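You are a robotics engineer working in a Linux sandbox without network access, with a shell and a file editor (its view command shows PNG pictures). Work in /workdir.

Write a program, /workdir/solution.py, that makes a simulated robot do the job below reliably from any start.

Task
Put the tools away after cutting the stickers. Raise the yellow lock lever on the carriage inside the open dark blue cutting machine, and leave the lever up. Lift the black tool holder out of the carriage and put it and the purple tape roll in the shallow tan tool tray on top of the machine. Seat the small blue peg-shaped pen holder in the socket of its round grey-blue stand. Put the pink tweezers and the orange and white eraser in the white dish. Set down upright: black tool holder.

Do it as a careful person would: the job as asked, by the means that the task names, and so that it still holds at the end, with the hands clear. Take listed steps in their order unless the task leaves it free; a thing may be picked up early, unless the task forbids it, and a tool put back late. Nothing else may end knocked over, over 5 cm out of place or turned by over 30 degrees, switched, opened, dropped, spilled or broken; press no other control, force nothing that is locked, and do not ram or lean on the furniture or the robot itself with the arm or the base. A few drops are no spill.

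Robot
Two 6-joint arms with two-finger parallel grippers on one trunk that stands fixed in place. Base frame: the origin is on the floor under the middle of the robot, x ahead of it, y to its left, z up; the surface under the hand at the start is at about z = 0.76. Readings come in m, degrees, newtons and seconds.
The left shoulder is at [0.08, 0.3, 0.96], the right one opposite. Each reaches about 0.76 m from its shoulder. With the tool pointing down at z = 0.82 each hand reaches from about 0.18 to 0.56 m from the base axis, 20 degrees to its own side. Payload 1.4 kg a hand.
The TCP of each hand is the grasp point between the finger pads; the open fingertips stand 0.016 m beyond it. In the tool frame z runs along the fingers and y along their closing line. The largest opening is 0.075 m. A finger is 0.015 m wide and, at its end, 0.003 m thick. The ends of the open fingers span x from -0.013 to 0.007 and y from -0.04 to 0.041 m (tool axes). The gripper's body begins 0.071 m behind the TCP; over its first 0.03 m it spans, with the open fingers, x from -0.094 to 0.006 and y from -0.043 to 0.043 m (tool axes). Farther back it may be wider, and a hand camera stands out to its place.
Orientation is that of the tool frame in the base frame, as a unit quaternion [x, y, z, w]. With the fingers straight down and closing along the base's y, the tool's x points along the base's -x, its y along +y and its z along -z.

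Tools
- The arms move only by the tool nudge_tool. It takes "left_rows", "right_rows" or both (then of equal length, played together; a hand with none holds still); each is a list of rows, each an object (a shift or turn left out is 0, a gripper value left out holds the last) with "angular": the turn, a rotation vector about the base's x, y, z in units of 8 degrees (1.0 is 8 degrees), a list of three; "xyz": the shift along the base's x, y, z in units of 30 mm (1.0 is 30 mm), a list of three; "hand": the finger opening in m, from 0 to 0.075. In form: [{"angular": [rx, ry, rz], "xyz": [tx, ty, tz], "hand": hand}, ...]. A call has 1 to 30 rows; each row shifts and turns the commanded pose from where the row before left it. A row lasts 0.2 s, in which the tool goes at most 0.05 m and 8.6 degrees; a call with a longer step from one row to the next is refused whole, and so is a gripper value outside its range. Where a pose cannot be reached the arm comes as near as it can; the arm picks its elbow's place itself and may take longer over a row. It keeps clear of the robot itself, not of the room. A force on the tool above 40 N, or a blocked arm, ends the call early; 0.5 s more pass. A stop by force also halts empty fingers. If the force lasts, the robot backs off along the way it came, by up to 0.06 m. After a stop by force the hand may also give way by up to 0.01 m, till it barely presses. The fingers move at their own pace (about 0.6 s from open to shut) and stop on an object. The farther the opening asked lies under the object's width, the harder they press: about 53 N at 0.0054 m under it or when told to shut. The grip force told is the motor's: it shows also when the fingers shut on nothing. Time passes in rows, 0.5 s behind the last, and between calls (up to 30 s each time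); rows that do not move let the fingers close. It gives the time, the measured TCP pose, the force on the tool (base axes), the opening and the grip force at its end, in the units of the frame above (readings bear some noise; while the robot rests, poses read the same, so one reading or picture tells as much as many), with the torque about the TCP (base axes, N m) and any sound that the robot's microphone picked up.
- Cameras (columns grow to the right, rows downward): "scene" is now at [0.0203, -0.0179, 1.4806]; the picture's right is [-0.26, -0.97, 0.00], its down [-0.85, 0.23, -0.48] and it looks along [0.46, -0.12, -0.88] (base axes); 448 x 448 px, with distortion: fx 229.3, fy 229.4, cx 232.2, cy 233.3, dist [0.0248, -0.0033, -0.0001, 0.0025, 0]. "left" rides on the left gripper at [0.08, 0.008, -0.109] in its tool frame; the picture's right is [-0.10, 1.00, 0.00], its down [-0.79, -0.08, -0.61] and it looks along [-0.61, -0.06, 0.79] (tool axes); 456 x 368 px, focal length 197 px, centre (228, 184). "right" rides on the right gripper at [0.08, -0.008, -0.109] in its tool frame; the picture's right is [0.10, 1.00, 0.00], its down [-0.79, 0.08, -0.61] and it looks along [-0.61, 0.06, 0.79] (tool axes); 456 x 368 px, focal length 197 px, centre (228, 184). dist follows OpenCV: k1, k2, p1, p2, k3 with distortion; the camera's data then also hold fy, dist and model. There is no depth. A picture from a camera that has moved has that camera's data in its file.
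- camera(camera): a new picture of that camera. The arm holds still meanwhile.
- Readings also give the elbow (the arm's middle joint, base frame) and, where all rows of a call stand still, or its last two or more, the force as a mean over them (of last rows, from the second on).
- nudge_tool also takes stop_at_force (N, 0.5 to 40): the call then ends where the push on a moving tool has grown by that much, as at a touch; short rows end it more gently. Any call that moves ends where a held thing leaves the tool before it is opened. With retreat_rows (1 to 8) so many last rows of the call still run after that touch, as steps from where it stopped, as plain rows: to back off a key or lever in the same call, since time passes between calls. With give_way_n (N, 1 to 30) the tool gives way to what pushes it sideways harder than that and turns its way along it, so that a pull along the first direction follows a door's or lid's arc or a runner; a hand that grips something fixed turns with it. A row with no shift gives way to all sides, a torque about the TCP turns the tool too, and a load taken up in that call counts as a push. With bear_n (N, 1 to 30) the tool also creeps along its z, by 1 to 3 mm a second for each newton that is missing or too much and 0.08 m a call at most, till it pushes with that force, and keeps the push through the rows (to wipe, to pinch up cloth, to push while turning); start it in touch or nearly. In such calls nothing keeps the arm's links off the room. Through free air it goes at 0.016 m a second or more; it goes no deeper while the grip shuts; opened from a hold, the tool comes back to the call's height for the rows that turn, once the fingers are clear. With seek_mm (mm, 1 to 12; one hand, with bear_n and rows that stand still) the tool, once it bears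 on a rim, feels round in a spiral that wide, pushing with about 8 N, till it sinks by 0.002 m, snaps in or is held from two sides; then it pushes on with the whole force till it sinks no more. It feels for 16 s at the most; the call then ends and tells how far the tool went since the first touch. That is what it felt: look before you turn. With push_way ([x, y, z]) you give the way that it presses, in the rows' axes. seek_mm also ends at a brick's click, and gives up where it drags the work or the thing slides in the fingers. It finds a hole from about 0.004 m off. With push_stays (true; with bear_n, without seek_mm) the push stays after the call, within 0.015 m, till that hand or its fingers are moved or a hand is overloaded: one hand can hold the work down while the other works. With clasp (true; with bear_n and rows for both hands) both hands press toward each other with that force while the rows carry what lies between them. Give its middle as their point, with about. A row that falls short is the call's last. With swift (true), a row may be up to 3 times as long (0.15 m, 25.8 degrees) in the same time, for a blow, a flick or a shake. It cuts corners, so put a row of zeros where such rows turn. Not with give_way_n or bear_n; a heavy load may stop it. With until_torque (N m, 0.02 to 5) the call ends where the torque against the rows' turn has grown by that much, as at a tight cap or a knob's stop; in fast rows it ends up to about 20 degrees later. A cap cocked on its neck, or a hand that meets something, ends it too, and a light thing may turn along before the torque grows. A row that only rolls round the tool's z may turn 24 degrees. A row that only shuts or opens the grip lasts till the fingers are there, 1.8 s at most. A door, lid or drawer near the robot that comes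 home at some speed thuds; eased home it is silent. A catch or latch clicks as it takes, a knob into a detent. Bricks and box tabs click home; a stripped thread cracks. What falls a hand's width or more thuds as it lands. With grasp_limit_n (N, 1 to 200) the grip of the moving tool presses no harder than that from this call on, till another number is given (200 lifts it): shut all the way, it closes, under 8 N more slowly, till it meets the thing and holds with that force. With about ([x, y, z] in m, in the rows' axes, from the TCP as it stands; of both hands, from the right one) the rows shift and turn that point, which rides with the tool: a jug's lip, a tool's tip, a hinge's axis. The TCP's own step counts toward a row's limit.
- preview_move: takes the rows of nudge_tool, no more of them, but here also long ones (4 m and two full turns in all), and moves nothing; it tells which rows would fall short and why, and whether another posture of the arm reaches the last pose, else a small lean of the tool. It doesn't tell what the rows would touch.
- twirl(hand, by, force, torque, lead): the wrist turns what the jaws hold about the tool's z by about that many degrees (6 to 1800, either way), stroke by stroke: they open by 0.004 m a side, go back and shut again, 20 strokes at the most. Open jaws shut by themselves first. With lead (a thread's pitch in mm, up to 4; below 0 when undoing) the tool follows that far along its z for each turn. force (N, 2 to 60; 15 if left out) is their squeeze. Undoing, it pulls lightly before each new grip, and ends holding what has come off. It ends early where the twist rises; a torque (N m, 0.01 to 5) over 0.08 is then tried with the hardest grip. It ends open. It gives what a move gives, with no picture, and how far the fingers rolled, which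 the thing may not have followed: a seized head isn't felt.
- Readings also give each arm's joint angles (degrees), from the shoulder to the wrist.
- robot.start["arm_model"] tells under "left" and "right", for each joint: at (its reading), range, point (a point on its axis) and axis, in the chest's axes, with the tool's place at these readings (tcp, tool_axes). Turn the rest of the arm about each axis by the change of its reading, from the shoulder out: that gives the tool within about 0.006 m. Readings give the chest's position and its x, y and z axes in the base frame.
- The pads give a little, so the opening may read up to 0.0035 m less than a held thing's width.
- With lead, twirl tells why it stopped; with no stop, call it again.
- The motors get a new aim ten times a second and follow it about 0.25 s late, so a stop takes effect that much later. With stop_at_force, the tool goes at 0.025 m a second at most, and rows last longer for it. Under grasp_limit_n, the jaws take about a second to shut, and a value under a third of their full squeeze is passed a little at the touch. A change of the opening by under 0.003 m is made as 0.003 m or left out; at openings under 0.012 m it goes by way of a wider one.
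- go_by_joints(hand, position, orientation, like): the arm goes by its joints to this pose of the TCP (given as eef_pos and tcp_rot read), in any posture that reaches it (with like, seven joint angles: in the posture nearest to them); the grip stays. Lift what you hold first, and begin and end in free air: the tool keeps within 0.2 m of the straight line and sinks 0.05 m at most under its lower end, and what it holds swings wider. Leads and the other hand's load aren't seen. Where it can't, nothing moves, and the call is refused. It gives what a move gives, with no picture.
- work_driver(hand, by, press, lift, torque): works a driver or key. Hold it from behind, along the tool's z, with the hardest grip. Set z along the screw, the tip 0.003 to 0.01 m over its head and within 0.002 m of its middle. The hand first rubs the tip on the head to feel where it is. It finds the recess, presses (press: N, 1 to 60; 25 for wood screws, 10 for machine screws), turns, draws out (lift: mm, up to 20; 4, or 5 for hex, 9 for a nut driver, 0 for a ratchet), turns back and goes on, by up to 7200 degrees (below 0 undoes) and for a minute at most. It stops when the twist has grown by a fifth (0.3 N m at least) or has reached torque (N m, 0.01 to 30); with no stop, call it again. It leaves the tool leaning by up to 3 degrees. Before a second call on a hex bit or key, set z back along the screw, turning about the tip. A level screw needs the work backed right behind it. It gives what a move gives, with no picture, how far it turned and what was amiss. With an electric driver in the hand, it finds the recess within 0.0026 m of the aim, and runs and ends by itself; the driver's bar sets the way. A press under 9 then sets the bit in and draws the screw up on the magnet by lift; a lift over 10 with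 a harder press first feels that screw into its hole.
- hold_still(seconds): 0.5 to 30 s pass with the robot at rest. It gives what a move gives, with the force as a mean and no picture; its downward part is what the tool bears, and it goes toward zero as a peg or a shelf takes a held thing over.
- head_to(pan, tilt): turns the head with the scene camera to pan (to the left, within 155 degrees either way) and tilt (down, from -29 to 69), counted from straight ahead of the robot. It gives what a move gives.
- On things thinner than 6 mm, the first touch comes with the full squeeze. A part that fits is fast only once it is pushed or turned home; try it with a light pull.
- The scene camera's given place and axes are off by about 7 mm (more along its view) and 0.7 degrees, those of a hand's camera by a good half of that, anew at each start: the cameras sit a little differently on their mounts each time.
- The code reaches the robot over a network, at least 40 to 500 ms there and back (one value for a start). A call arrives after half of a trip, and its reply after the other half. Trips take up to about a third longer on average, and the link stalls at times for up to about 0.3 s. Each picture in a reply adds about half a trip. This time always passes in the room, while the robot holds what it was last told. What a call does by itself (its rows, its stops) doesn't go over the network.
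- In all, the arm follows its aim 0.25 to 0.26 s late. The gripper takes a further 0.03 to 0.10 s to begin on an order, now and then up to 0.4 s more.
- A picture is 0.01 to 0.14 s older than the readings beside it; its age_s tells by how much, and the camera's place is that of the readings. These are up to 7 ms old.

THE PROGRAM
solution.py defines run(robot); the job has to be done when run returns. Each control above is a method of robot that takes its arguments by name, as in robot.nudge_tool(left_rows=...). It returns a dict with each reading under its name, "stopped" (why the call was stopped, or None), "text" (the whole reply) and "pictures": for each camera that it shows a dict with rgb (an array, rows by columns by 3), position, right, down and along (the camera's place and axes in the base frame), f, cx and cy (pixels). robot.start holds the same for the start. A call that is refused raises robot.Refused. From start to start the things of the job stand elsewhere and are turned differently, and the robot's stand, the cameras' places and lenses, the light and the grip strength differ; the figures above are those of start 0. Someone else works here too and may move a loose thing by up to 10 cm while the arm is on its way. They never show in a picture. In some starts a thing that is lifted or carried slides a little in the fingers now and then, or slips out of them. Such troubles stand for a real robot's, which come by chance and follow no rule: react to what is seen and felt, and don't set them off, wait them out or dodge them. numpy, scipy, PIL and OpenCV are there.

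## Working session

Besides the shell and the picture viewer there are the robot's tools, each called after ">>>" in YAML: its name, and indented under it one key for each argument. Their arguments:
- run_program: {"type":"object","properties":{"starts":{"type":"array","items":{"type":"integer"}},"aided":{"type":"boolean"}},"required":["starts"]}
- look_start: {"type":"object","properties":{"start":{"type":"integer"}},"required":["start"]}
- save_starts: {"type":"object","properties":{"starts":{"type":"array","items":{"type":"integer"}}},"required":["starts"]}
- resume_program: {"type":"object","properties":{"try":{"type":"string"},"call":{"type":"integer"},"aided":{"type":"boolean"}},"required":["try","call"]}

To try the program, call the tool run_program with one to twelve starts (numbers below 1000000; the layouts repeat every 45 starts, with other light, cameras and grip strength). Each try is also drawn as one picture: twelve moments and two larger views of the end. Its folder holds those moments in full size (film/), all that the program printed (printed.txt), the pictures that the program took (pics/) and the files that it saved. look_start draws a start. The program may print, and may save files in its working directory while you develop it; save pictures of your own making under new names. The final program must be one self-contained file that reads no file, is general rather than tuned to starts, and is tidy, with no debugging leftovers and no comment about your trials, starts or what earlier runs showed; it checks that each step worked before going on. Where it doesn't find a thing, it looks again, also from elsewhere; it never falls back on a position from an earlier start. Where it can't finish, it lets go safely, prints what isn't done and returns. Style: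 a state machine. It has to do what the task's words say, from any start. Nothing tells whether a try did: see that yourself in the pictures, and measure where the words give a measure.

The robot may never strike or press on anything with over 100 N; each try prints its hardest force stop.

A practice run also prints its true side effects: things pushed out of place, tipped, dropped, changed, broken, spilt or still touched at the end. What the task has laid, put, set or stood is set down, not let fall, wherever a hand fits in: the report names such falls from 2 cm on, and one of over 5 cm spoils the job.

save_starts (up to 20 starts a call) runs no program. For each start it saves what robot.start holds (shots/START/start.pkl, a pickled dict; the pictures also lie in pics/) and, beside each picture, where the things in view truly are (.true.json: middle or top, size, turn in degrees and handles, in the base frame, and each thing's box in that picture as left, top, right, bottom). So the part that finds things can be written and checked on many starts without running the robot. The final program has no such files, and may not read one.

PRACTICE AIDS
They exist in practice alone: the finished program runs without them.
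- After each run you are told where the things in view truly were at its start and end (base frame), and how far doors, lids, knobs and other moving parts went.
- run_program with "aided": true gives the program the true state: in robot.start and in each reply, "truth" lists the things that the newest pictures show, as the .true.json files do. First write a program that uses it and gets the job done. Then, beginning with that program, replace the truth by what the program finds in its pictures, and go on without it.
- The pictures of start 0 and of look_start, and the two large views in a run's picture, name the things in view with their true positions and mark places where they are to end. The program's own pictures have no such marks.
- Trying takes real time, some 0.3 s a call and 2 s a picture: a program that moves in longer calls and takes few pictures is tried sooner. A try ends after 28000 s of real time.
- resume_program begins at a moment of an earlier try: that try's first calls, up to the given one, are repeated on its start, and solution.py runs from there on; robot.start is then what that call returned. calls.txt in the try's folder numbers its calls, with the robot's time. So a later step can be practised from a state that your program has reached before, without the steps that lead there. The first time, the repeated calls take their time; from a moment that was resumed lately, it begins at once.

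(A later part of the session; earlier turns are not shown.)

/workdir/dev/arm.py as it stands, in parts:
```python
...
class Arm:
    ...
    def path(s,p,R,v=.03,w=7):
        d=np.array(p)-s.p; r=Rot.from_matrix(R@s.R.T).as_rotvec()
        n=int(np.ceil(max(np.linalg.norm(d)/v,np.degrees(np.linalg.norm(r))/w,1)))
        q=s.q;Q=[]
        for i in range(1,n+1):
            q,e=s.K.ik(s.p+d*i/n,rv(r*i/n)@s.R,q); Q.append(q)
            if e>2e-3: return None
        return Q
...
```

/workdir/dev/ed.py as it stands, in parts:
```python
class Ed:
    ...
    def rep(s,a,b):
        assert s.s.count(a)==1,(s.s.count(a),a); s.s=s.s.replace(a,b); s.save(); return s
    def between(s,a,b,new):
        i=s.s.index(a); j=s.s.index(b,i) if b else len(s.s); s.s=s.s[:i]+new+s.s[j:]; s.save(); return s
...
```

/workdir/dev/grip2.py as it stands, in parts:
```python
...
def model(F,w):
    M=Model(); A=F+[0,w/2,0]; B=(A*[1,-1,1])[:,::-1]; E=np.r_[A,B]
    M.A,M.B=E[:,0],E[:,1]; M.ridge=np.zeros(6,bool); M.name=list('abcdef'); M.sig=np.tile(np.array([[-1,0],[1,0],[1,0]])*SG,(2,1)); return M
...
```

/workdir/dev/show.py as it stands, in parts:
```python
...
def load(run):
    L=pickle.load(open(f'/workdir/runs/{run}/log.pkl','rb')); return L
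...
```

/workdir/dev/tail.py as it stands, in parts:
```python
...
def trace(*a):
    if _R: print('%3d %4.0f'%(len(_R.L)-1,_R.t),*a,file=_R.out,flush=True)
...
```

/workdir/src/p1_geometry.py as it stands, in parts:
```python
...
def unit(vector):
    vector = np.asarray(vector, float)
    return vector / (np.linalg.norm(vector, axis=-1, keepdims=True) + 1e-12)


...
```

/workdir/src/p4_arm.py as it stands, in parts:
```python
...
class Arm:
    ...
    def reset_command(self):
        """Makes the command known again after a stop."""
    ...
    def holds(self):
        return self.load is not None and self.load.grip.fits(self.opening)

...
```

```bash
cd /workdir && sed -n 300,570p src/p7*.py; cat dev/tail.py
```

```text
        """Gets the hand back into free air, and goes on with what it holds or looks anew."""
        arm, kind = self.arm, self.chore
        if arm is None:
            return self.survey
        arm.reset_command()
        if arm.holds():
            if self.room() < 0.02:
                arm.glide(raised(arm, arm.pose, 0.025), speed=0.03, learn=False)
            return self.carry if self.tries[kind] % 3 and self.tries[kind] < MOST_TRIES else self.put_aside
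        if arm.load:
            place, arm.load = (arm.pose @ arm.load.pose)[:3, 3], None
            if not (kind is HOLDER and apart(place, self.holder_in_sleeve().middle) < 0.005):
                self.lose(kind, place * [1, 1, 0] + TABLE * UP)
        if self.room() < 0.03:
            arm.glide(withdrawn(arm.pose, 0.035), speed=0.03, learn=False)
        return self.survey

    def give_up(self):
        """Sets what is still held down on whatever lies below it."""
        with suppress(Setback, self.robot.Refused):
            if self.arm and self.arm.holds():
                self.arm.reset_command()
                self.arm.touch_down(self.arm.pose, 0.3)
                self.let_go()
            for arm in self.arms:
                self.park(arm)

    # seeing

    def place_head_camera(self, picture):
        """Gives the head camera's picture its pose in the machine's frame; tells if that worked."""
        if not self.located:
            base = find_machine(picture)
            if base is None:
                return False
            for arm in self.arms:
                arm.base = base
            x, y, _ = apply(inverse(base), [-0.15, 0, 0])
            self.direction, self.located = np.arctan2(y, x) / DEG, True
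        match = search(MACHINE, picture, self.arms[0].base @ picture.pose, doubt_of(0.7, 8), SLEEVE)
        picture.pose = match.camera
        return match.score > 0.5

    def views(self, point, count):
        """Up to so many pictures of the point and the machine from well above, each from another side."""
        arm = self.arm
        poses, costs = viewpoints(arm, point, self.obstacles())
        for _ in range(count + 3):
            if not count or costs.min() == np.inf:
                return
            best = poses[costs.argmin()]
            self.travel(best)
            if not arm.load and arm.opening < 0.04:
                arm.fingers(0.075)
            picture = arm.look()
            costs += 5 * alike(poses, best)
            if arm.oriented:
                count -= 1
                yield picture

    def glances(self, point):
        """Pictures of a point under the hand, stepping aside in case the load hides it."""
        arm, hovering = self.arm, self.arm.pose
        yield arm.look()
        self.travel(moved(hovering, 0.05 * unit(np.cross(hovering[:3, 1], UP)) + 0.02 * UP))
        yield arm.look()
        yield from self.views(point, 2)

    def notice(self, kind, picture):
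        """Takes the likeliest sighting of the thing in the picture as its place; tells if there is one."""
        known = self.things.get(kind)
        expected = known.middle if known else self.last_places.get(kind)
        others = [thing for thing in self.things.values()
                  if kind not in (thing.kind, CONTAINERS.get(thing.kind))]

        def merit(sighting):
            if any(apart(sighting.middle, other.middle) < 0.02 and other.score > sighting.score for other in others):
                return 0
            if expected is None:
                return sighting.score - 0.3 * (sighting.middle[0] > -0.03 or sighting.floor != TABLE)
            return sighting.score - 2 * max(apart(sighting.middle, expected) - 0.12, 0)

        if CONTAINERS.get(kind) is DISH and DISH in self.things:
            picture = picture.without([apply(self.things[DISH].pose, DISH.points)])
        best = max(sightings(kind, picture), key=merit, default=None)
        if best is None or merit(best) < (0.5 if known else kind.least):
            trace("  not seen", kind.name, best and "%.2f %s" % (best.score, best.middle * 1e3))  # dev
            return False
        if known and kind in (TWEEZERS, ERASER) and best.score < known.score:
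            if best.pose[:3, 0] @ known.pose[:3, 0] < -0.9:
                best = Sighting(kind, best.pose @ frame(yawed(180)), best.floor, known.score)
        self.things[kind] = best
        trace_thing(self, best)  # dev
        return True

    def find(self, kind, pictures):
        """The first of the pictures that shows the thing; if none does, the thing is missing."""
        for picture in pictures:
            if self.notice(kind, picture):
                return picture
        self.lose(kind)
        raise Setback(f"the {kind.name} is not where it was")

    def lose(self, kind, place=None):
        known = self.things.pop(kind)
        self.last_places[kind] = known.middle if place is None else place

    def has_moved(self, earlier, tolerance):
        now = self.things[earlier.kind]
        turned = np.linalg.norm(twist_between(earlier.pose, now.pose)[:3])
        return apart(now.middle, earlier.middle) > tolerance or turned > 12 * DEG

    def holder_in_sleeve(self):
        return Sighting(HOLDER, frame(origin=SLEEVE + [0, self.carriage, 0]), SLEEVE[2], 1)

    def find_carriage(self):
        """A close picture of the carriage, from which its place along the rail is measured."""
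        picture = self.arm.look()
        camera = moved(picture.pose, [0, -self.carriage, 0])
        match = search(CARRIAGE, picture, camera, doubt_of(0, (0, 5, 1)), SLEEVE)
        if match.score > 0.45:
            self.carriage -= match.twist[4]
        trace("  carriage %.2f %d %.1f" % (match.score, match.count, self.carriage * 1e3))  # dev
        if HOLDER in self.things and self.things[HOLDER].in_sleeve:
            self.things[HOLDER] = self.holder_in_sleeve()
        return picture

    def is_placed(self, kind, picture):
        """Whether the picture shows the thing where it belongs."""
        if kind is HOLDER:
            place = self.things[kind].middle if kind in self.things else self.last_places[kind]
            return in_tray(place) and stands_in_tray(picture, place)
        if kind is TAPE:
            return any(in_tray(seen.middle) and seen.score > 0.5 for seen in sightings(kind, picture, level(TRAY_FLOOR)))
        container = CONTAINERS[kind]
        if container not in self.things:
            return False
        if container is DISH:
            return seen_in_dish(kind, picture, self.things[DISH])
        self.notice(STAND, picture)
        return any(apart(seen.middle, self.things[STAND].middle) < 0.007 and seen.upright
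                   for seen in sightings(kind, picture, level(TABLE + 4 * MM)))

    # planning

    def obstacles(self, at_goal=False):
        """All that the hand must keep clear of, apart from the thing that it is to handle."""
        left_out = [self.chore] + [TWEEZERS] * (at_goal and self.chore is ERASER and TWEEZERS in self.done)
        return (FURNITURE + [block(*extent, self.arms[0].base) for extent in ROBOT_STAND]
                + [row for kind, thing in self.things.items() if kind not in left_out for row in prisms(thing)])

    def nearest_arm(self, place):
        return min(self.arms, key=lambda arm: apart(arm.shoulder, place))

    def spare_places(self):
        goal = self.things.get(CONTAINERS.get(self.chore))
        return spare_places(self.chore, self.things, self.nearest_arm(goal.middle if goal else LOOKOUTS[-1]))

    def direct_plan(self):
        return plan_grasp(self.arms, self.things[self.chore], goals(self.chore, self.things),
                          self.obstacles(), self.obstacles(True), self.failures[self.chore])

    def plan_by_stages(self):
        plan = plan_grasp(self.arms, self.things[self.chore], self.spare_places(),
                          self.obstacles(), self.obstacles(), self.failures[self.chore])
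        if plan is None:
            raise Setback(f"there is no way to take the {self.chore.name}")
        return plan

    def grasp_pose(self):
        return self.things[self.chore].pose @ self.plan.tool

    def surroundings(self, arm):
        """The spheres that cover the hand and its load, and all that they can run into."""
        spheres, obstacles = hand_spheres(arm, arm.opening), self.obstacles()
        if arm.load:
            return np.r_[spheres, arm.load.spheres()], obstacles
        return spheres, obstacles + (prisms(self.things[self.chore]) if self.chore in self.things else [])

    def room(self):
        return gaps(self.arm.pose, *self.surroundings(self.arm)).min()

    # moving

    def use(self, arm, place=None):
        """Changes over to this arm; given a place, makes sure that it has its bearings near there."""
        if self.arm and self.arm is not arm:
            self.park(self.arm)
        self.arm = arm
        if place is not None and not arm.oriented and not list(self.views(place, 1)):
            raise Setback(f"the {arm.side} hand's camera doesn't find the machine")

    def travel(self, pose):
        arm = self.arm
        if np.linalg.norm(twist_between(arm.pose, pose)) < 0.02:
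            return
        arm.swing(*plan_route(arm, arm.reach(pose, arm.facing(pose)), *self.surroundings(arm)))
        trace("  travelled", describe(pose), pose[:3, 3] * 1e3, fmt(pose, arm.pose))  # dev

    def park(self, arm):
        """Takes the arm aside, out of the head camera's view of the work."""
        heading = arm.sign * (65 + max(0, arm.sign * self.direction))
        place = apply(arm.chest, arm.hubs[0]) * [1, 1, 0] + yawed(heading) @ [0.29, 0, 1.0]
        pose = frame(aim(heading, 10), place)
        angles = arm.solve(pose, arm.facing(arm.base @ pose), arm.as_read)[0]
        if abs(angles - arm.angles).max() > 15 * DEG:
            arm.swing(*(plan_route(arm, angles, *self.surroundings(arm)) if self.located else [angles]))

    def hover(self, targets):
        """Takes the load over the best of the targets; tells if there is one within reach."""
        self.check_grip()
        self.release = plan_release(self.arm, self.arm.load, targets, self.obstacles(True))[1]
        if self.release is not None:
            self.travel(raised(self.arm, self.release, 0.045))
            self.check_grip()
        return self.release is not None

    def close_on_thing(self):
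        arm, load = self.arm, self.plan.load
        trace("  closing", fmt(self.grasp_pose(), arm.pose))  # dev
        arm.fingers(0, load.grip.force)
        trace("  closed %.1f" % (arm.opening * 1e3), fmt(self.grasp_pose(), arm.pose))  # dev
        if not load.grip.fits(arm.opening):
            self.failures[self.chore].append(arm.pose)
            arm.fingers(load.grip.opening)
            if self.things[self.chore].in_sleeve:
                self.lose(HOLDER)
            raise Setback(f"the fingers did not get the {self.chore.name}")
        arm.load = load

    def check_grip(self):
        if not self.arm.holds():
            raise Setback(f"the {self.chore.name} is no longer in the fingers")

    def descend(self):
        """Sinks from hovering and sets the load down."""
        arm, near = self.arm, moved(self.release, 0.008 * UP)
        arm.glide(near, speed=0.04)
        if self.chore in (HOLDER, PEN):
            arm.look()
        arm.settle(near, 1.2 * MM)
        self.lay_down(0.008)

    def lay_down(self, beyond):
        """Sinks until the load is borne, and lets go of it."""
        arm = self.arm
        self.check_grip()
        arm.touch_down(self.release, beyond)
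        pose = self.release @ arm.load.pose
        self.things[self.chore] = Sighting(self.chore, pose, apply(pose, self.chore.points)[:, 2].min(), 0.5)
        self.let_go()

    def let_go(self):
        """Opens the fingers without a jerk and draws them away."""
        arm, grip = self.arm, self.arm.load.grip
        arm.relax()
        arm.load = None
        arm.fingers(min(grip.width + (0.022 if self.chore in (HOLDER, PEN) else 0.008), 0.075))
        arm.glide(withdrawn(arm.pose, 0.02), speed=0.03, learn=False)
        arm.glide(withdrawn(arm.pose, 0.03), speed=0.06)


def run(robot):
    Job(robot).run()


# ---- development only
import pickle as _pickle, time as _time
np.set_printoptions(precision=1, suppress=True, linewidth=170)
_R = None
NAMES = {HOLDER:'contour holder',TAPE:'washi tape',PEN:'pen holder',TWEEZERS:'craft tweezers',ERASER:'eraser',STAND:'holder stand',DISH:'sorting dish'}
class _Rec:
    def __init__(s, robot):
        s._r=robot; s.start=robot.start; s.Refused=robot.Refused; s.L=[('start',{},robot.start)]; s.truth={}; s.t=0; s.M=None; s.old=[]
        import os
        if os.path.exists('/workdir/dev/replay.txt'):
            r,n=open('/workdir/dev/replay.txt').read().split(); s.old=_pickle.load(open(f'/workdir/runs/{r}/log.pkl','rb'))[:int(n)+1]; s.start=s.old[0][2]; s.L=[s.old[0]]
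        s.note(s.start); s.out=open('out.txt','w'); s.job=None
    def note(s,o):
        s.fresh=[]
        for t in o.get('truth',[]) or []:
            if 'centre' in t or 'centre' not in s.truth.get(t['name'],{}): s.truth[t['name']]=t; s.fresh.append(t['name'])
        h=s.truth.get('craft plotter')
        if h and 'centre' in h and s.M is None:
            a=np.radians(h['yaw']+90); s.M=frame(yawed(h['yaw']+90),np.array([*h['centre'][:2],0])-yawed(h['yaw']+90)@[.032,0,0])
    def __getattr__(s,n):
        def f(**kw):
            if len(s.L)<len(s.old):
                assert s.old[len(s.L)][0]==n,(len(s.L),n,s.old[len(s.L)][0]); o=s.old[len(s.L)][2]
                if isinstance(o,str): s.L.append((n,kw,o)); raise s.Refused(o)
            else:
                try: o=getattr(s._r,n)(**kw)
                except s.Refused as e: s.L.append((n,kw,str(e))); raise
            s.L.append((n,kw,o)); s.note(o); s.t=o.get('t',s.t)
            if 'heard' in o.get('text',''): trace('  heard',o['text'].split('heard')[1][:60].strip())
            if n=='camera' and s.job and s.job.arm and s.job.arm.side==kw['camera']:
                a=s.job.arm; o['est']=dict(mount=a.mount,load=a.load and (a.load.kind.name,a.load.pose),cast=a.cast,pose=a.pose,opening=a.opening)
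                if a.load and NAMES[a.load.kind] in s.fresh and s.M is not None:
                    t=s.truth[NAMES[a.load.kind]]; P=a.pose@a.load.pose; e=Sighting(a.load.kind,P,0,0).middle-apply(inverse(s.M),t['centre'])
                    trace('  load err',e*1e3,'tilt est %.1f true'%np.degrees(np.arccos(min(1,P[2,2]))),t['tilt'],'w %.1f'%(a.opening*1e3))
            return o
        return f
def trace(*a):
    if _R: print('%3d %4.0f'%(len(_R.L)-1,_R.t),*a,file=_R.out,flush=True)
def note_look(a,p):
    if _R and 'est' in _R.L[-1][2]: _R.L[-1][2]['est'].update(pose=a.pose,sure=p.sure,load=a.load and (a.load.kind.name,a.load.pose))
def note_move(a):
    if _R and a.load and NAMES[a.load.kind] in _R.fresh and _R.M is not None and 'centre' in _R.truth[NAMES[a.load.kind]]:
        t=_R.truth[NAMES[a.load.kind]]; P=a.pose@a.load.pose; e=np.r_[a.pose[:3,:3].T@(apply(inverse(_R.M),t['centre'])-Sighting(a.load.kind,P,0,0).middle)*1e3,t['tilt']-np.degrees(np.arccos(min(1,P[2,2])))]
        if abs(e-getattr(a.load,'was',0)).max()>4: trace('  SLIDE? tool xyz, tilt',e,'w %.1f'%(a.opening*1e3))
        a.load.was=e
def fmt(a,b): return twist_between(a,b)*([1/DEG]*3+[1e3]*3)
def describe(P):
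    z=P[:3,2]; h=np.degrees(np.arctan2(-P[0,1],P[1,1])); l=np.degrees(np.arctan2(z[:2]@[np.cos(h*DEG),np.sin(h*DEG)],-z[2])); return '%.0f/%.0f'%(h,l)+('/r%.0f'%np.degrees(np.arcsin(P[2,1])) if abs(P[2,1])>.05 else '')
def trace_thing(job,s):
    t=_R.truth.get(NAMES[s.kind]) if _R else None; e=''
    if t and _R.M is not None and ('centre' in t or 'top' in t): e='err %s'%((s.middle-apply(inverse(_R.M),t.get('centre',t.get('top'))))[:2]*1e3)
    trace('  saw',s.kind.name,'%.2f'%s.score,np.round(s.middle*1e3).astype(int),'hd %.0f'%heading_of(s.pose),'' if s.upright else 'LYING',e)
def run(robot):
    global _R
    _R=_Rec(robot); t0=_time.process_time()
    try:
        _R.job=Job(_R); _R.job.run()
    except Exception:
        import traceback; trace(traceback.format_exc()); raise
    finally:
        trace('cpu %.0f'%(_time.process_time()-t0))
        if _R.M is not None:
            for k,n in NAMES.items():
                t=_R.truth.get(n,{})
                if 'centre' in t: trace('last',n,np.round(apply(inverse(_R.M),t['centre'])*1e3),t.get('tilt'))
        _pickle.dump(_R.L,open('log.pkl','wb'))
```

```bash
cd /workdir && cp -r src src_bak4 && cat dev/ed.py && cat dev/sim.py && cat dev/f.sh && cat dev/t25.py dev/t26.py | head -70
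```

```text
class Ed:
    def __init__(s,n):
        import glob; s.p=glob.glob(f'/workdir/src/p{n}_*.py')[0] if isinstance(n,int) else n; s.s=open(s.p).read()
    def rep(s,a,b):
        assert s.s.count(a)==1,(s.s.count(a),a); s.s=s.s.replace(a,b); s.save(); return s
    def between(s,a,b,new):
        i=s.s.index(a); j=s.s.index(b,i) if b else len(s.s); s.s=s.s[:i]+new+s.s[j:]; s.save(); return s
    def save(s): open(s.p,'w').write(s.s)
"""Kinematic dry run of the job with ideal sight. usage: sim.py mode starts...  (mode: 0 plain, 1 things moved, 2 dropped anywhere)"""
from t12 import *
import core,io,contextlib,copy as _c
G_=core.__dict__
def simulate(s,mode,verbose=False):
    rng=np.random.default_rng(s*7+mode); A,th=world(s%45); B=A[0].base; S=pickle.load(open(f'/workdir/shots/{s%45}/start.pkl','rb'))
    class R:
        class Refused(Exception): pass
        start=S
        def head_to(s,**k): pass
        def camera(s,**k): return dict(pictures=dict(scene=S['pictures']['scene']))
    for k,p in ((TAPE,(-.2,.35)),(PEN,(-.25,.25)),(TWEEZERS,(-.3,-.15)),(ERASER,(-.3,-.3)),(DISH,(-.18,-.38))): th.setdefault(k,Sighting(k,frame(origin=[*p,.76]),.76,1))
    def free(k,p,r): return -.36<p[0] and (p[0]<-.203-r or abs(p[1])>.267+r) and all(apart(p,o.middle)>r+(.065 if o.kind is DISH else .05) for o in th.values() if o.kind is not k)
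    def shove(k,lie):
        for _ in range(200):
            p=th[k].middle+yawed(rng.uniform(0,360))@[rng.uniform(.03,.1),0,0]
            if free(k,p,.065 if k in(DISH,TWEEZERS) else .035):
                P=frame(yawed(rng.uniform(0,360) if k in(TWEEZERS,ERASER) or lie else 0),[*p[:2],.76])
                th[k]=Sighting(k,P@frame(turn([0,73*DEG,0]),[-.024,0,.0043]) if lie else P,.76,1); return
    if mode:
        for k in (TAPE,PEN,TWEEZERS,ERASER,STAND,DISH): shove(k,k is PEN and (mode==2 or not th[k].upright))
    job=Job(R()); log=[]; worst={}
    G_['trace']=lambda *a: log.append(' '.join(map(str,a)))
    G_['lever_angle']=lambda p,c: 75 if any('sweep' in l for l in log) else 0
    def setup(arm):
        true=rng.normal(size=21)*np.sqrt(np.diag(arm.doubt))*np.r_[np.ones(12),.3,.3,.5,np.zeros(6)]
        def follow(path,learn=True):
            if job.chore is LEVER and not learn: log.append('sweep')
            if job.located:
                keep=arm.errors; arm.errors=true; P=arm.as_true(np.array(path))[0]; arm.errors=keep
                obs=FURNITURE+[block(*b,B) for b in ROBOT_STAND]+[p for o in th.values() if o.kind is not job.chore and not(o.kind is TWEEZERS and job.chore is ERASER) for p in prisms(o)]
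                g=gaps(P,hand_spheres(arm,arm.opening),obs); key=[l for l in log if l.startswith('==')][-1]
                worst[key]=min(worst.get(key,1),g[:,8:].min()+.009*('grasp' in key or 'down' in key or 'aside' in key))
            arm.angles=arm.command=np.array(path)[-1]
        def look():
            arm.errors=true+rng.normal(size=21)*np.r_[np.full(6,.1*DEG),np.zeros(15)]; arm.oriented=True; return types.SimpleNamespace(pose=arm.pose@arm.mount,hand=True)
        def fingers(o,f=0):
            arm.opening=job.plan.load.grip.width if o==0 and job.chore is not LEVER else o
        arm.follow,arm.look,arm.fingers,arm.relax,arm.calibrate_camera=follow,look,fingers,lambda:0,lambda:True
    for a in job.arms: setup(a)
    def place(p):
        for a in job.arms: a.base=B
        x,y,_=apply(inverse(B),[-.15,0,0]); job.direction,job.located=np.arctan2(y,x)/DEG,True; return True
    def notice(k,p): job.things[k]=th[k]; return True
    lay=job.lay_down; dropped=[]
    def lay_down(b):
        lay(b); th[job.chore]=job.things[job.chore]; log.append('laid %s %s z%.0f'%(job.chore.name[:4],desc(job.release),th[job.chore].middle[2]*1e3))
    hover=job.hover
    def hover2(t):
        if mode==2 and job.chore is HOLDER and not dropped:
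            dropped.append(1); job.arm.opening=0; p=[(-.04,rng.uniform(-.03,.05),.792),(rng.uniform(-.18,-.09),rng.uniform(-.1,.2),COVER_TOP),(.074,rng.uniform(.03,.17),TRAY_FLOOR),(-.26,rng.uniform(-.1,0),.76)][s%4]
            th[HOLDER]=Sighting(HOLDER,frame(yawed(rng.uniform(0,360)),p)@frame(turn([0,73*DEG,0]),[-.024,0,.0043]),p[2],1); log.append('laid DROP %s hd %.0f'%(np.round(np.array(p)*1e3),heading_of(th[HOLDER].pose)))
        return hover(t)
    job.place_head_camera,job.notice,job.lay_down,job.hover=place,notice,lay_down,hover2; job.find_carriage=lambda:job.arm.look()
    job.is_placed=lambda k,p: [l for l in log if l.startswith('==')][-1].startswith('== check')
    t0=time.time()
    with contextlib.redirect_stdout(io.StringIO()): job.run()
    if verbose: print('\n'.join(log))
    bad=Counter(l[8:] for l in log if l.startswith('SETBACK') and 'no longer' not in l)
    out=[l[5:] if l.startswith('laid') else l[5]+l[l.rindex(' '):] for l in log if l.startswith(('laid','plan'))]
    print(s,'OK' if len(job.done)==6 else 'FAIL','%.0fs'%(time.time()-t0),' '.join(out) if verbose or os.environ.get('V') else [o for o in out if 'DROP' in o] or '',dict(bad) or '',{k[3:]:round(v*1e3) for k,v in worst.items() if v<-.003} or '','aside %d'%sum('== put_aside' in l for l in log),'stretch %.0f'%max([0]+[max(map(float,l.split('[')[1].strip(']').split()[:3])) for l in log if 'stretch' in l]),flush=True)
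import os
for s in sys.argv[2:]: simulate(int(s.rstrip('v')),int(sys.argv[1]),s.endswith('v'))
# usage: f.sh RUN from_call to_call [extra grep -v pattern]
grep -v "${4:-  look\|  sink}" /workdir/runs/$1/out.txt | awk -v a=$2 -v b=$3 '/== survey/{sv=1} /== (choose)/{sv=0} !(sv&&/saw/) && $1>=a && $1<=b' | grep -v "== choose\|== survey" | sed 's/  */ /g' | cut -c1-130
from t12 import *
def shot(run,i):
    L=LOG.setdefault(run,None) or pickle.load(open(f'/workdir/runs/{run}/log.pkl','rb')); LOG[run]=L
    n,kw,o=L[i]; e=o['est']; p=Picture(o['pictures'][kw['camera']],e['cast']); p.blind=p.covered(hand_parts(e['opening']),e['mount'],3); p.pose=e['pose']@e['mount']; p.est=e; p.truth={t['name']:t for t in o.get('truth',[])}; p.B=inverse(machine(layout(int(run.split('start')[1])%45))); return p
LOG={}
if __name__=='__main__':
    ims=[]
    for a in sys.argv[1:]:
        r,i=a.split(':'); p=shot(r,int(i)); ims.append(draw(p,[(MACHINE,p.pose)],1.5)[::-1,::-1])
    while len(ims)%2: ims.append(ims[0]*0)
    cv2.imwrite('/workdir/view/a.png',np.vstack([np.hstack(ims[i:i+2]) for i in range(0,len(ims),2)])[...,::-1])
from t25 import *
RUNS=['015_start12','015_start2','015_start25','015_start4']
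def cases(kinds,held=False,far=.26):
    for r in RUNS:
        shot(r,[i for i,l in enumerate(pickle.load(open(f'/workdir/runs/{r}/log.pkl','rb'))) if l[0]=='camera' and 'est' in l[2]][0])
        for i,(n,kw,o) in enumerate(LOG[r]):
            if n!='camera' or 'est' not in o or 'sure' not in o['est']: continue
            e=o['est']; T={t['name']:t for t in o.get('truth',[])}
            for k in kinds:
                t=T.get(NAMES[k]); ld=e['load'] and e['load'][0]==k.name
                if not t or 'centre' not in t or bool(ld)!=held: continue
                p=shot(r,i); c=apply(p.B,t['centre'])
                if np.linalg.norm(c-p.pose[:3,3])<far and (held or c[2]<.79) and p.shows(p.pixels(c[None],p.pose),0)[0] or held: yield r[4:],i,k,p,c,t
def refine(s,p,contrast,doubt):
    cam=inverse(s.pose)@p.pose; mid=apply(inverse(s.pose),s.middle)
    m=Match(Outline(s.kind.parts,contrast),p,cam,doubt,mid,reaches=(4,3,2,2))
    return Sighting(s.kind,p.pose@inverse(m.camera),s.floor,s.score),m
C={TAPE:(0,0,.25),PEN:(0,0,.35),ERASER:(0,.4,-.3),DISH:(.7,0,0),STAND:(0,-.15,.15)}
if __name__=='__main__':
  for k in (TAPE,PEN,ERASER,STAND,DISH):
    print(k.name)
    n=0
    for r,i,k,p,c,t in cases([k],far=.2 if k is not DISH else .3):
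        if not p.est['sure']: continue
        if p.est['load']: p.blind|=p.covered([q for kk in K.values() if kk.name==p.est['load'][0] for q in kk.parts],inverse(p.est['load'][1])@p.est['mount'],4)
        P=p.pose; out=[]
        for dz in (0,.007,-.007):
            p.pose=moved(P,dz*UP); S=[s for s in sightings(k,p) if apart(s.middle,c)<.05]
            if not S: out.append('none'); continue
            s2,m=refine(S[0],p,C[k],doubt_of((0,0,3 if k is ERASER else 0),(5,5,5)) if S[0].upright else doubt_of(1,5))
            al=unit((c-P[:3,3])*[1,1,0]); f=lambda s:'%4.1f %4.1f'%((s.middle-c)@al*1e3,((s.middle-c)[2]-dz)*1e3)
            out.append(f(S[0])+' > '+f(s2)+' (%.2f)'%m.score)
        n+=1
        if n<=9: print(' ',r,i,'el %.0f'%np.degrees(np.arcsin(unit(P[:3,3]-c)[2])),' | '.join(out))
```

```bash
cd /workdir && cat > /tmp/e1.py <<'EOF'
import sys; sys.path.insert(0,'/workdir/dev')
from ed import Ed
e=Ed(4)
e.rep('''    PLAY = np.array([0.16, 0.1, 0.15, 0.15, 0.2, 0.15]) * DEG
''','''    PLAY = np.array([0.16, 0.1, 0.15, 0.15, 0.2, 0.15]) * DEG
    STRAIGHTEST_ELBOW = 21 * DEG
''')
e.rep('''        self.axes = unit(model["axis"])''','''        self.limits[0, 2] = max(self.limits[0, 2], self.STRAIGHTEST_ELBOW)
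        self.axes = unit(model["axis"])''')
e.rep("self.oriented = self.stopped = False","self.oriented = False")
e.rep("self.as_read, -5 * DEG)[0]","self.as_read, -20 * DEG)[0]")
e.rep("            self.stopped = True\n","            self.command = self.angles\n")
e.between("    def reset_command(self):","    def holds(self):","")
e.rep('''            self.lag[way, joints] += 0.5 * sliding * np.clip(behind, -self.FRICTION / 2, self.FRICTION / 2)
''','''            if abs(self.command - self.angles - lead).max() > 2 * DEG:
                trace("  resync", np.degrees(self.command - self.angles - lead))  # dev
                self.command = self.angles + lead
            else:
                self.lag[way, joints] += 0.5 * sliding * np.clip(behind, -self.FRICTION / 2, self.FRICTION / 2)
''')
e=Ed(7)
e.rep("        arm.reset_command()\n        if arm.holds","        if arm.holds")
e.rep("                self.arm.reset_command()\n","")
EOF
python /tmp/e1.py; python - <<'EOF'
import pickle,numpy as np
S=pickle.load(open('/workdir/shots/0/start.pkl','rb'))
print(S['arm_model']['left']['range'],S['arm_model']['left']['at'])
EOF
cat dev/t12.py; cat dev/t19.py
```

```text
[[-148.0, 173.0], [-88.0, 118.0], [0.0, 0.0], [2.0, 175.0], [-88.0, 88.0], [2.0, 178.0], [-118.0, 118.0]] [0.24, 26.43, 0.0, 92.44, 62.09, 90.47, -0.25]
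from core import *
import time,types
K={'contour holder':HOLDER,'washi tape':TAPE,'pen holder':PEN,'craft tweezers':TWEEZERS,'eraser':ERASER,'holder stand':STAND,'sorting dish':DISH}
def world(s):
    T=layout(s); B=inverse(machine(T)); S=pickle.load(open(f'/workdir/shots/{s}/start.pkl','rb')); r=types.SimpleNamespace(start=S); A=[Arm(r,h) for h in('left','right')]
    for a in A: a.base=B
    th={}
    for n,k in K.items():
        t=T.get(n,{})
        if k is STAND: th[k]=Sighting(k,frame(origin=[-.239,.1,.76]),.76,1); continue
        if 'centre' not in t: continue
        P=B@frame(yawed(t['yaw']),[*t['centre'][:2],.804 if k is HOLDER else .76])
        if t['tilt']>45: P=P@frame(yawed(60))@frame(turn([0,73*DEG,0]),[-.024,0,.0043])
        th[k]=Sighting(k,P,.804 if k is HOLDER else .76,1)
    return A,th
def desc(P): 
    z=P[:3,2]; h=np.degrees(np.arctan2(-P[0,1],P[1,1])); l=np.degrees(np.arctan2(z[:2]@[np.cos(h*DEG),np.sin(h*DEG)],-z[2])); return '%d/%d'%(h,l)+('/r%d'%np.degrees(np.arcsin(P[2,1])) if abs(P[2,1])>.05 else '')
if __name__=='__main__':
  for s in map(int,sys.argv[1:]):
    A,th=world(s); t0=time.time(); out=[]
    for k in (HOLDER,TAPE,PEN,TWEEZERS,ERASER):
        if k not in th or (k in(TWEEZERS,ERASER) and DISH not in th): out.append('-'); continue
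        obs=lambda skip:FURNITURE+[block(*b,A[0].base) for b in ROBOT_STAND]+[p for o in th.values() if o.kind not in skip for p in prisms(o)]
        G=goals(k,th); o2=obs([k]+[TWEEZERS]*(k is ERASER)); pl=plan_grasp(A,th[k],G,obs([k]),o2)
        if pl is None: out.append(k.name+' NONE'); continue
        a=pl.arm; P=th[k].pose@pl.tool; c,Q=plan_release(a,pl.load,G,o2)
        out.append('%s%d %s(%.0f)>%s(%.0f)'%(a.side[0],(SLEEVE_GRIPS if k is HOLDER else GRIPS[k]).index(pl.load.grip),desc(P),rate(a,P[None],pl.load.grip.opening,obs([k]))[0],desc(Q),c)+(' z%.0f'%((Q@pl.load.pose)[2,3]*1e3) if k in(ERASER,TWEEZERS) else '')); th[k]=Sighting(k,Q@pl.load.pose,.76,1)
    print(s,' | '.join(out),'%.0fs'%(time.time()-t0),flush=True)
import pickle,sys,numpy as np
L=pickle.load(open(f'/workdir/runs/{sys.argv[1]}/log.pkl','rb'))
s=sys.argv[2]
for i in range(int(sys.argv[3]),int(sys.argv[4])+1):
    n,kw,o=L[i]
    if isinstance(o,str): print(i,n,o); continue
    if n!='camera': print(i,n[:5],len(kw.get(s+'_rows',[])),o[s+'_joint angles'],o[s+'_ft_force'],o[s+'_ft_torque'],o[s+'_gripper_width'],o['stopped'] or '')
```

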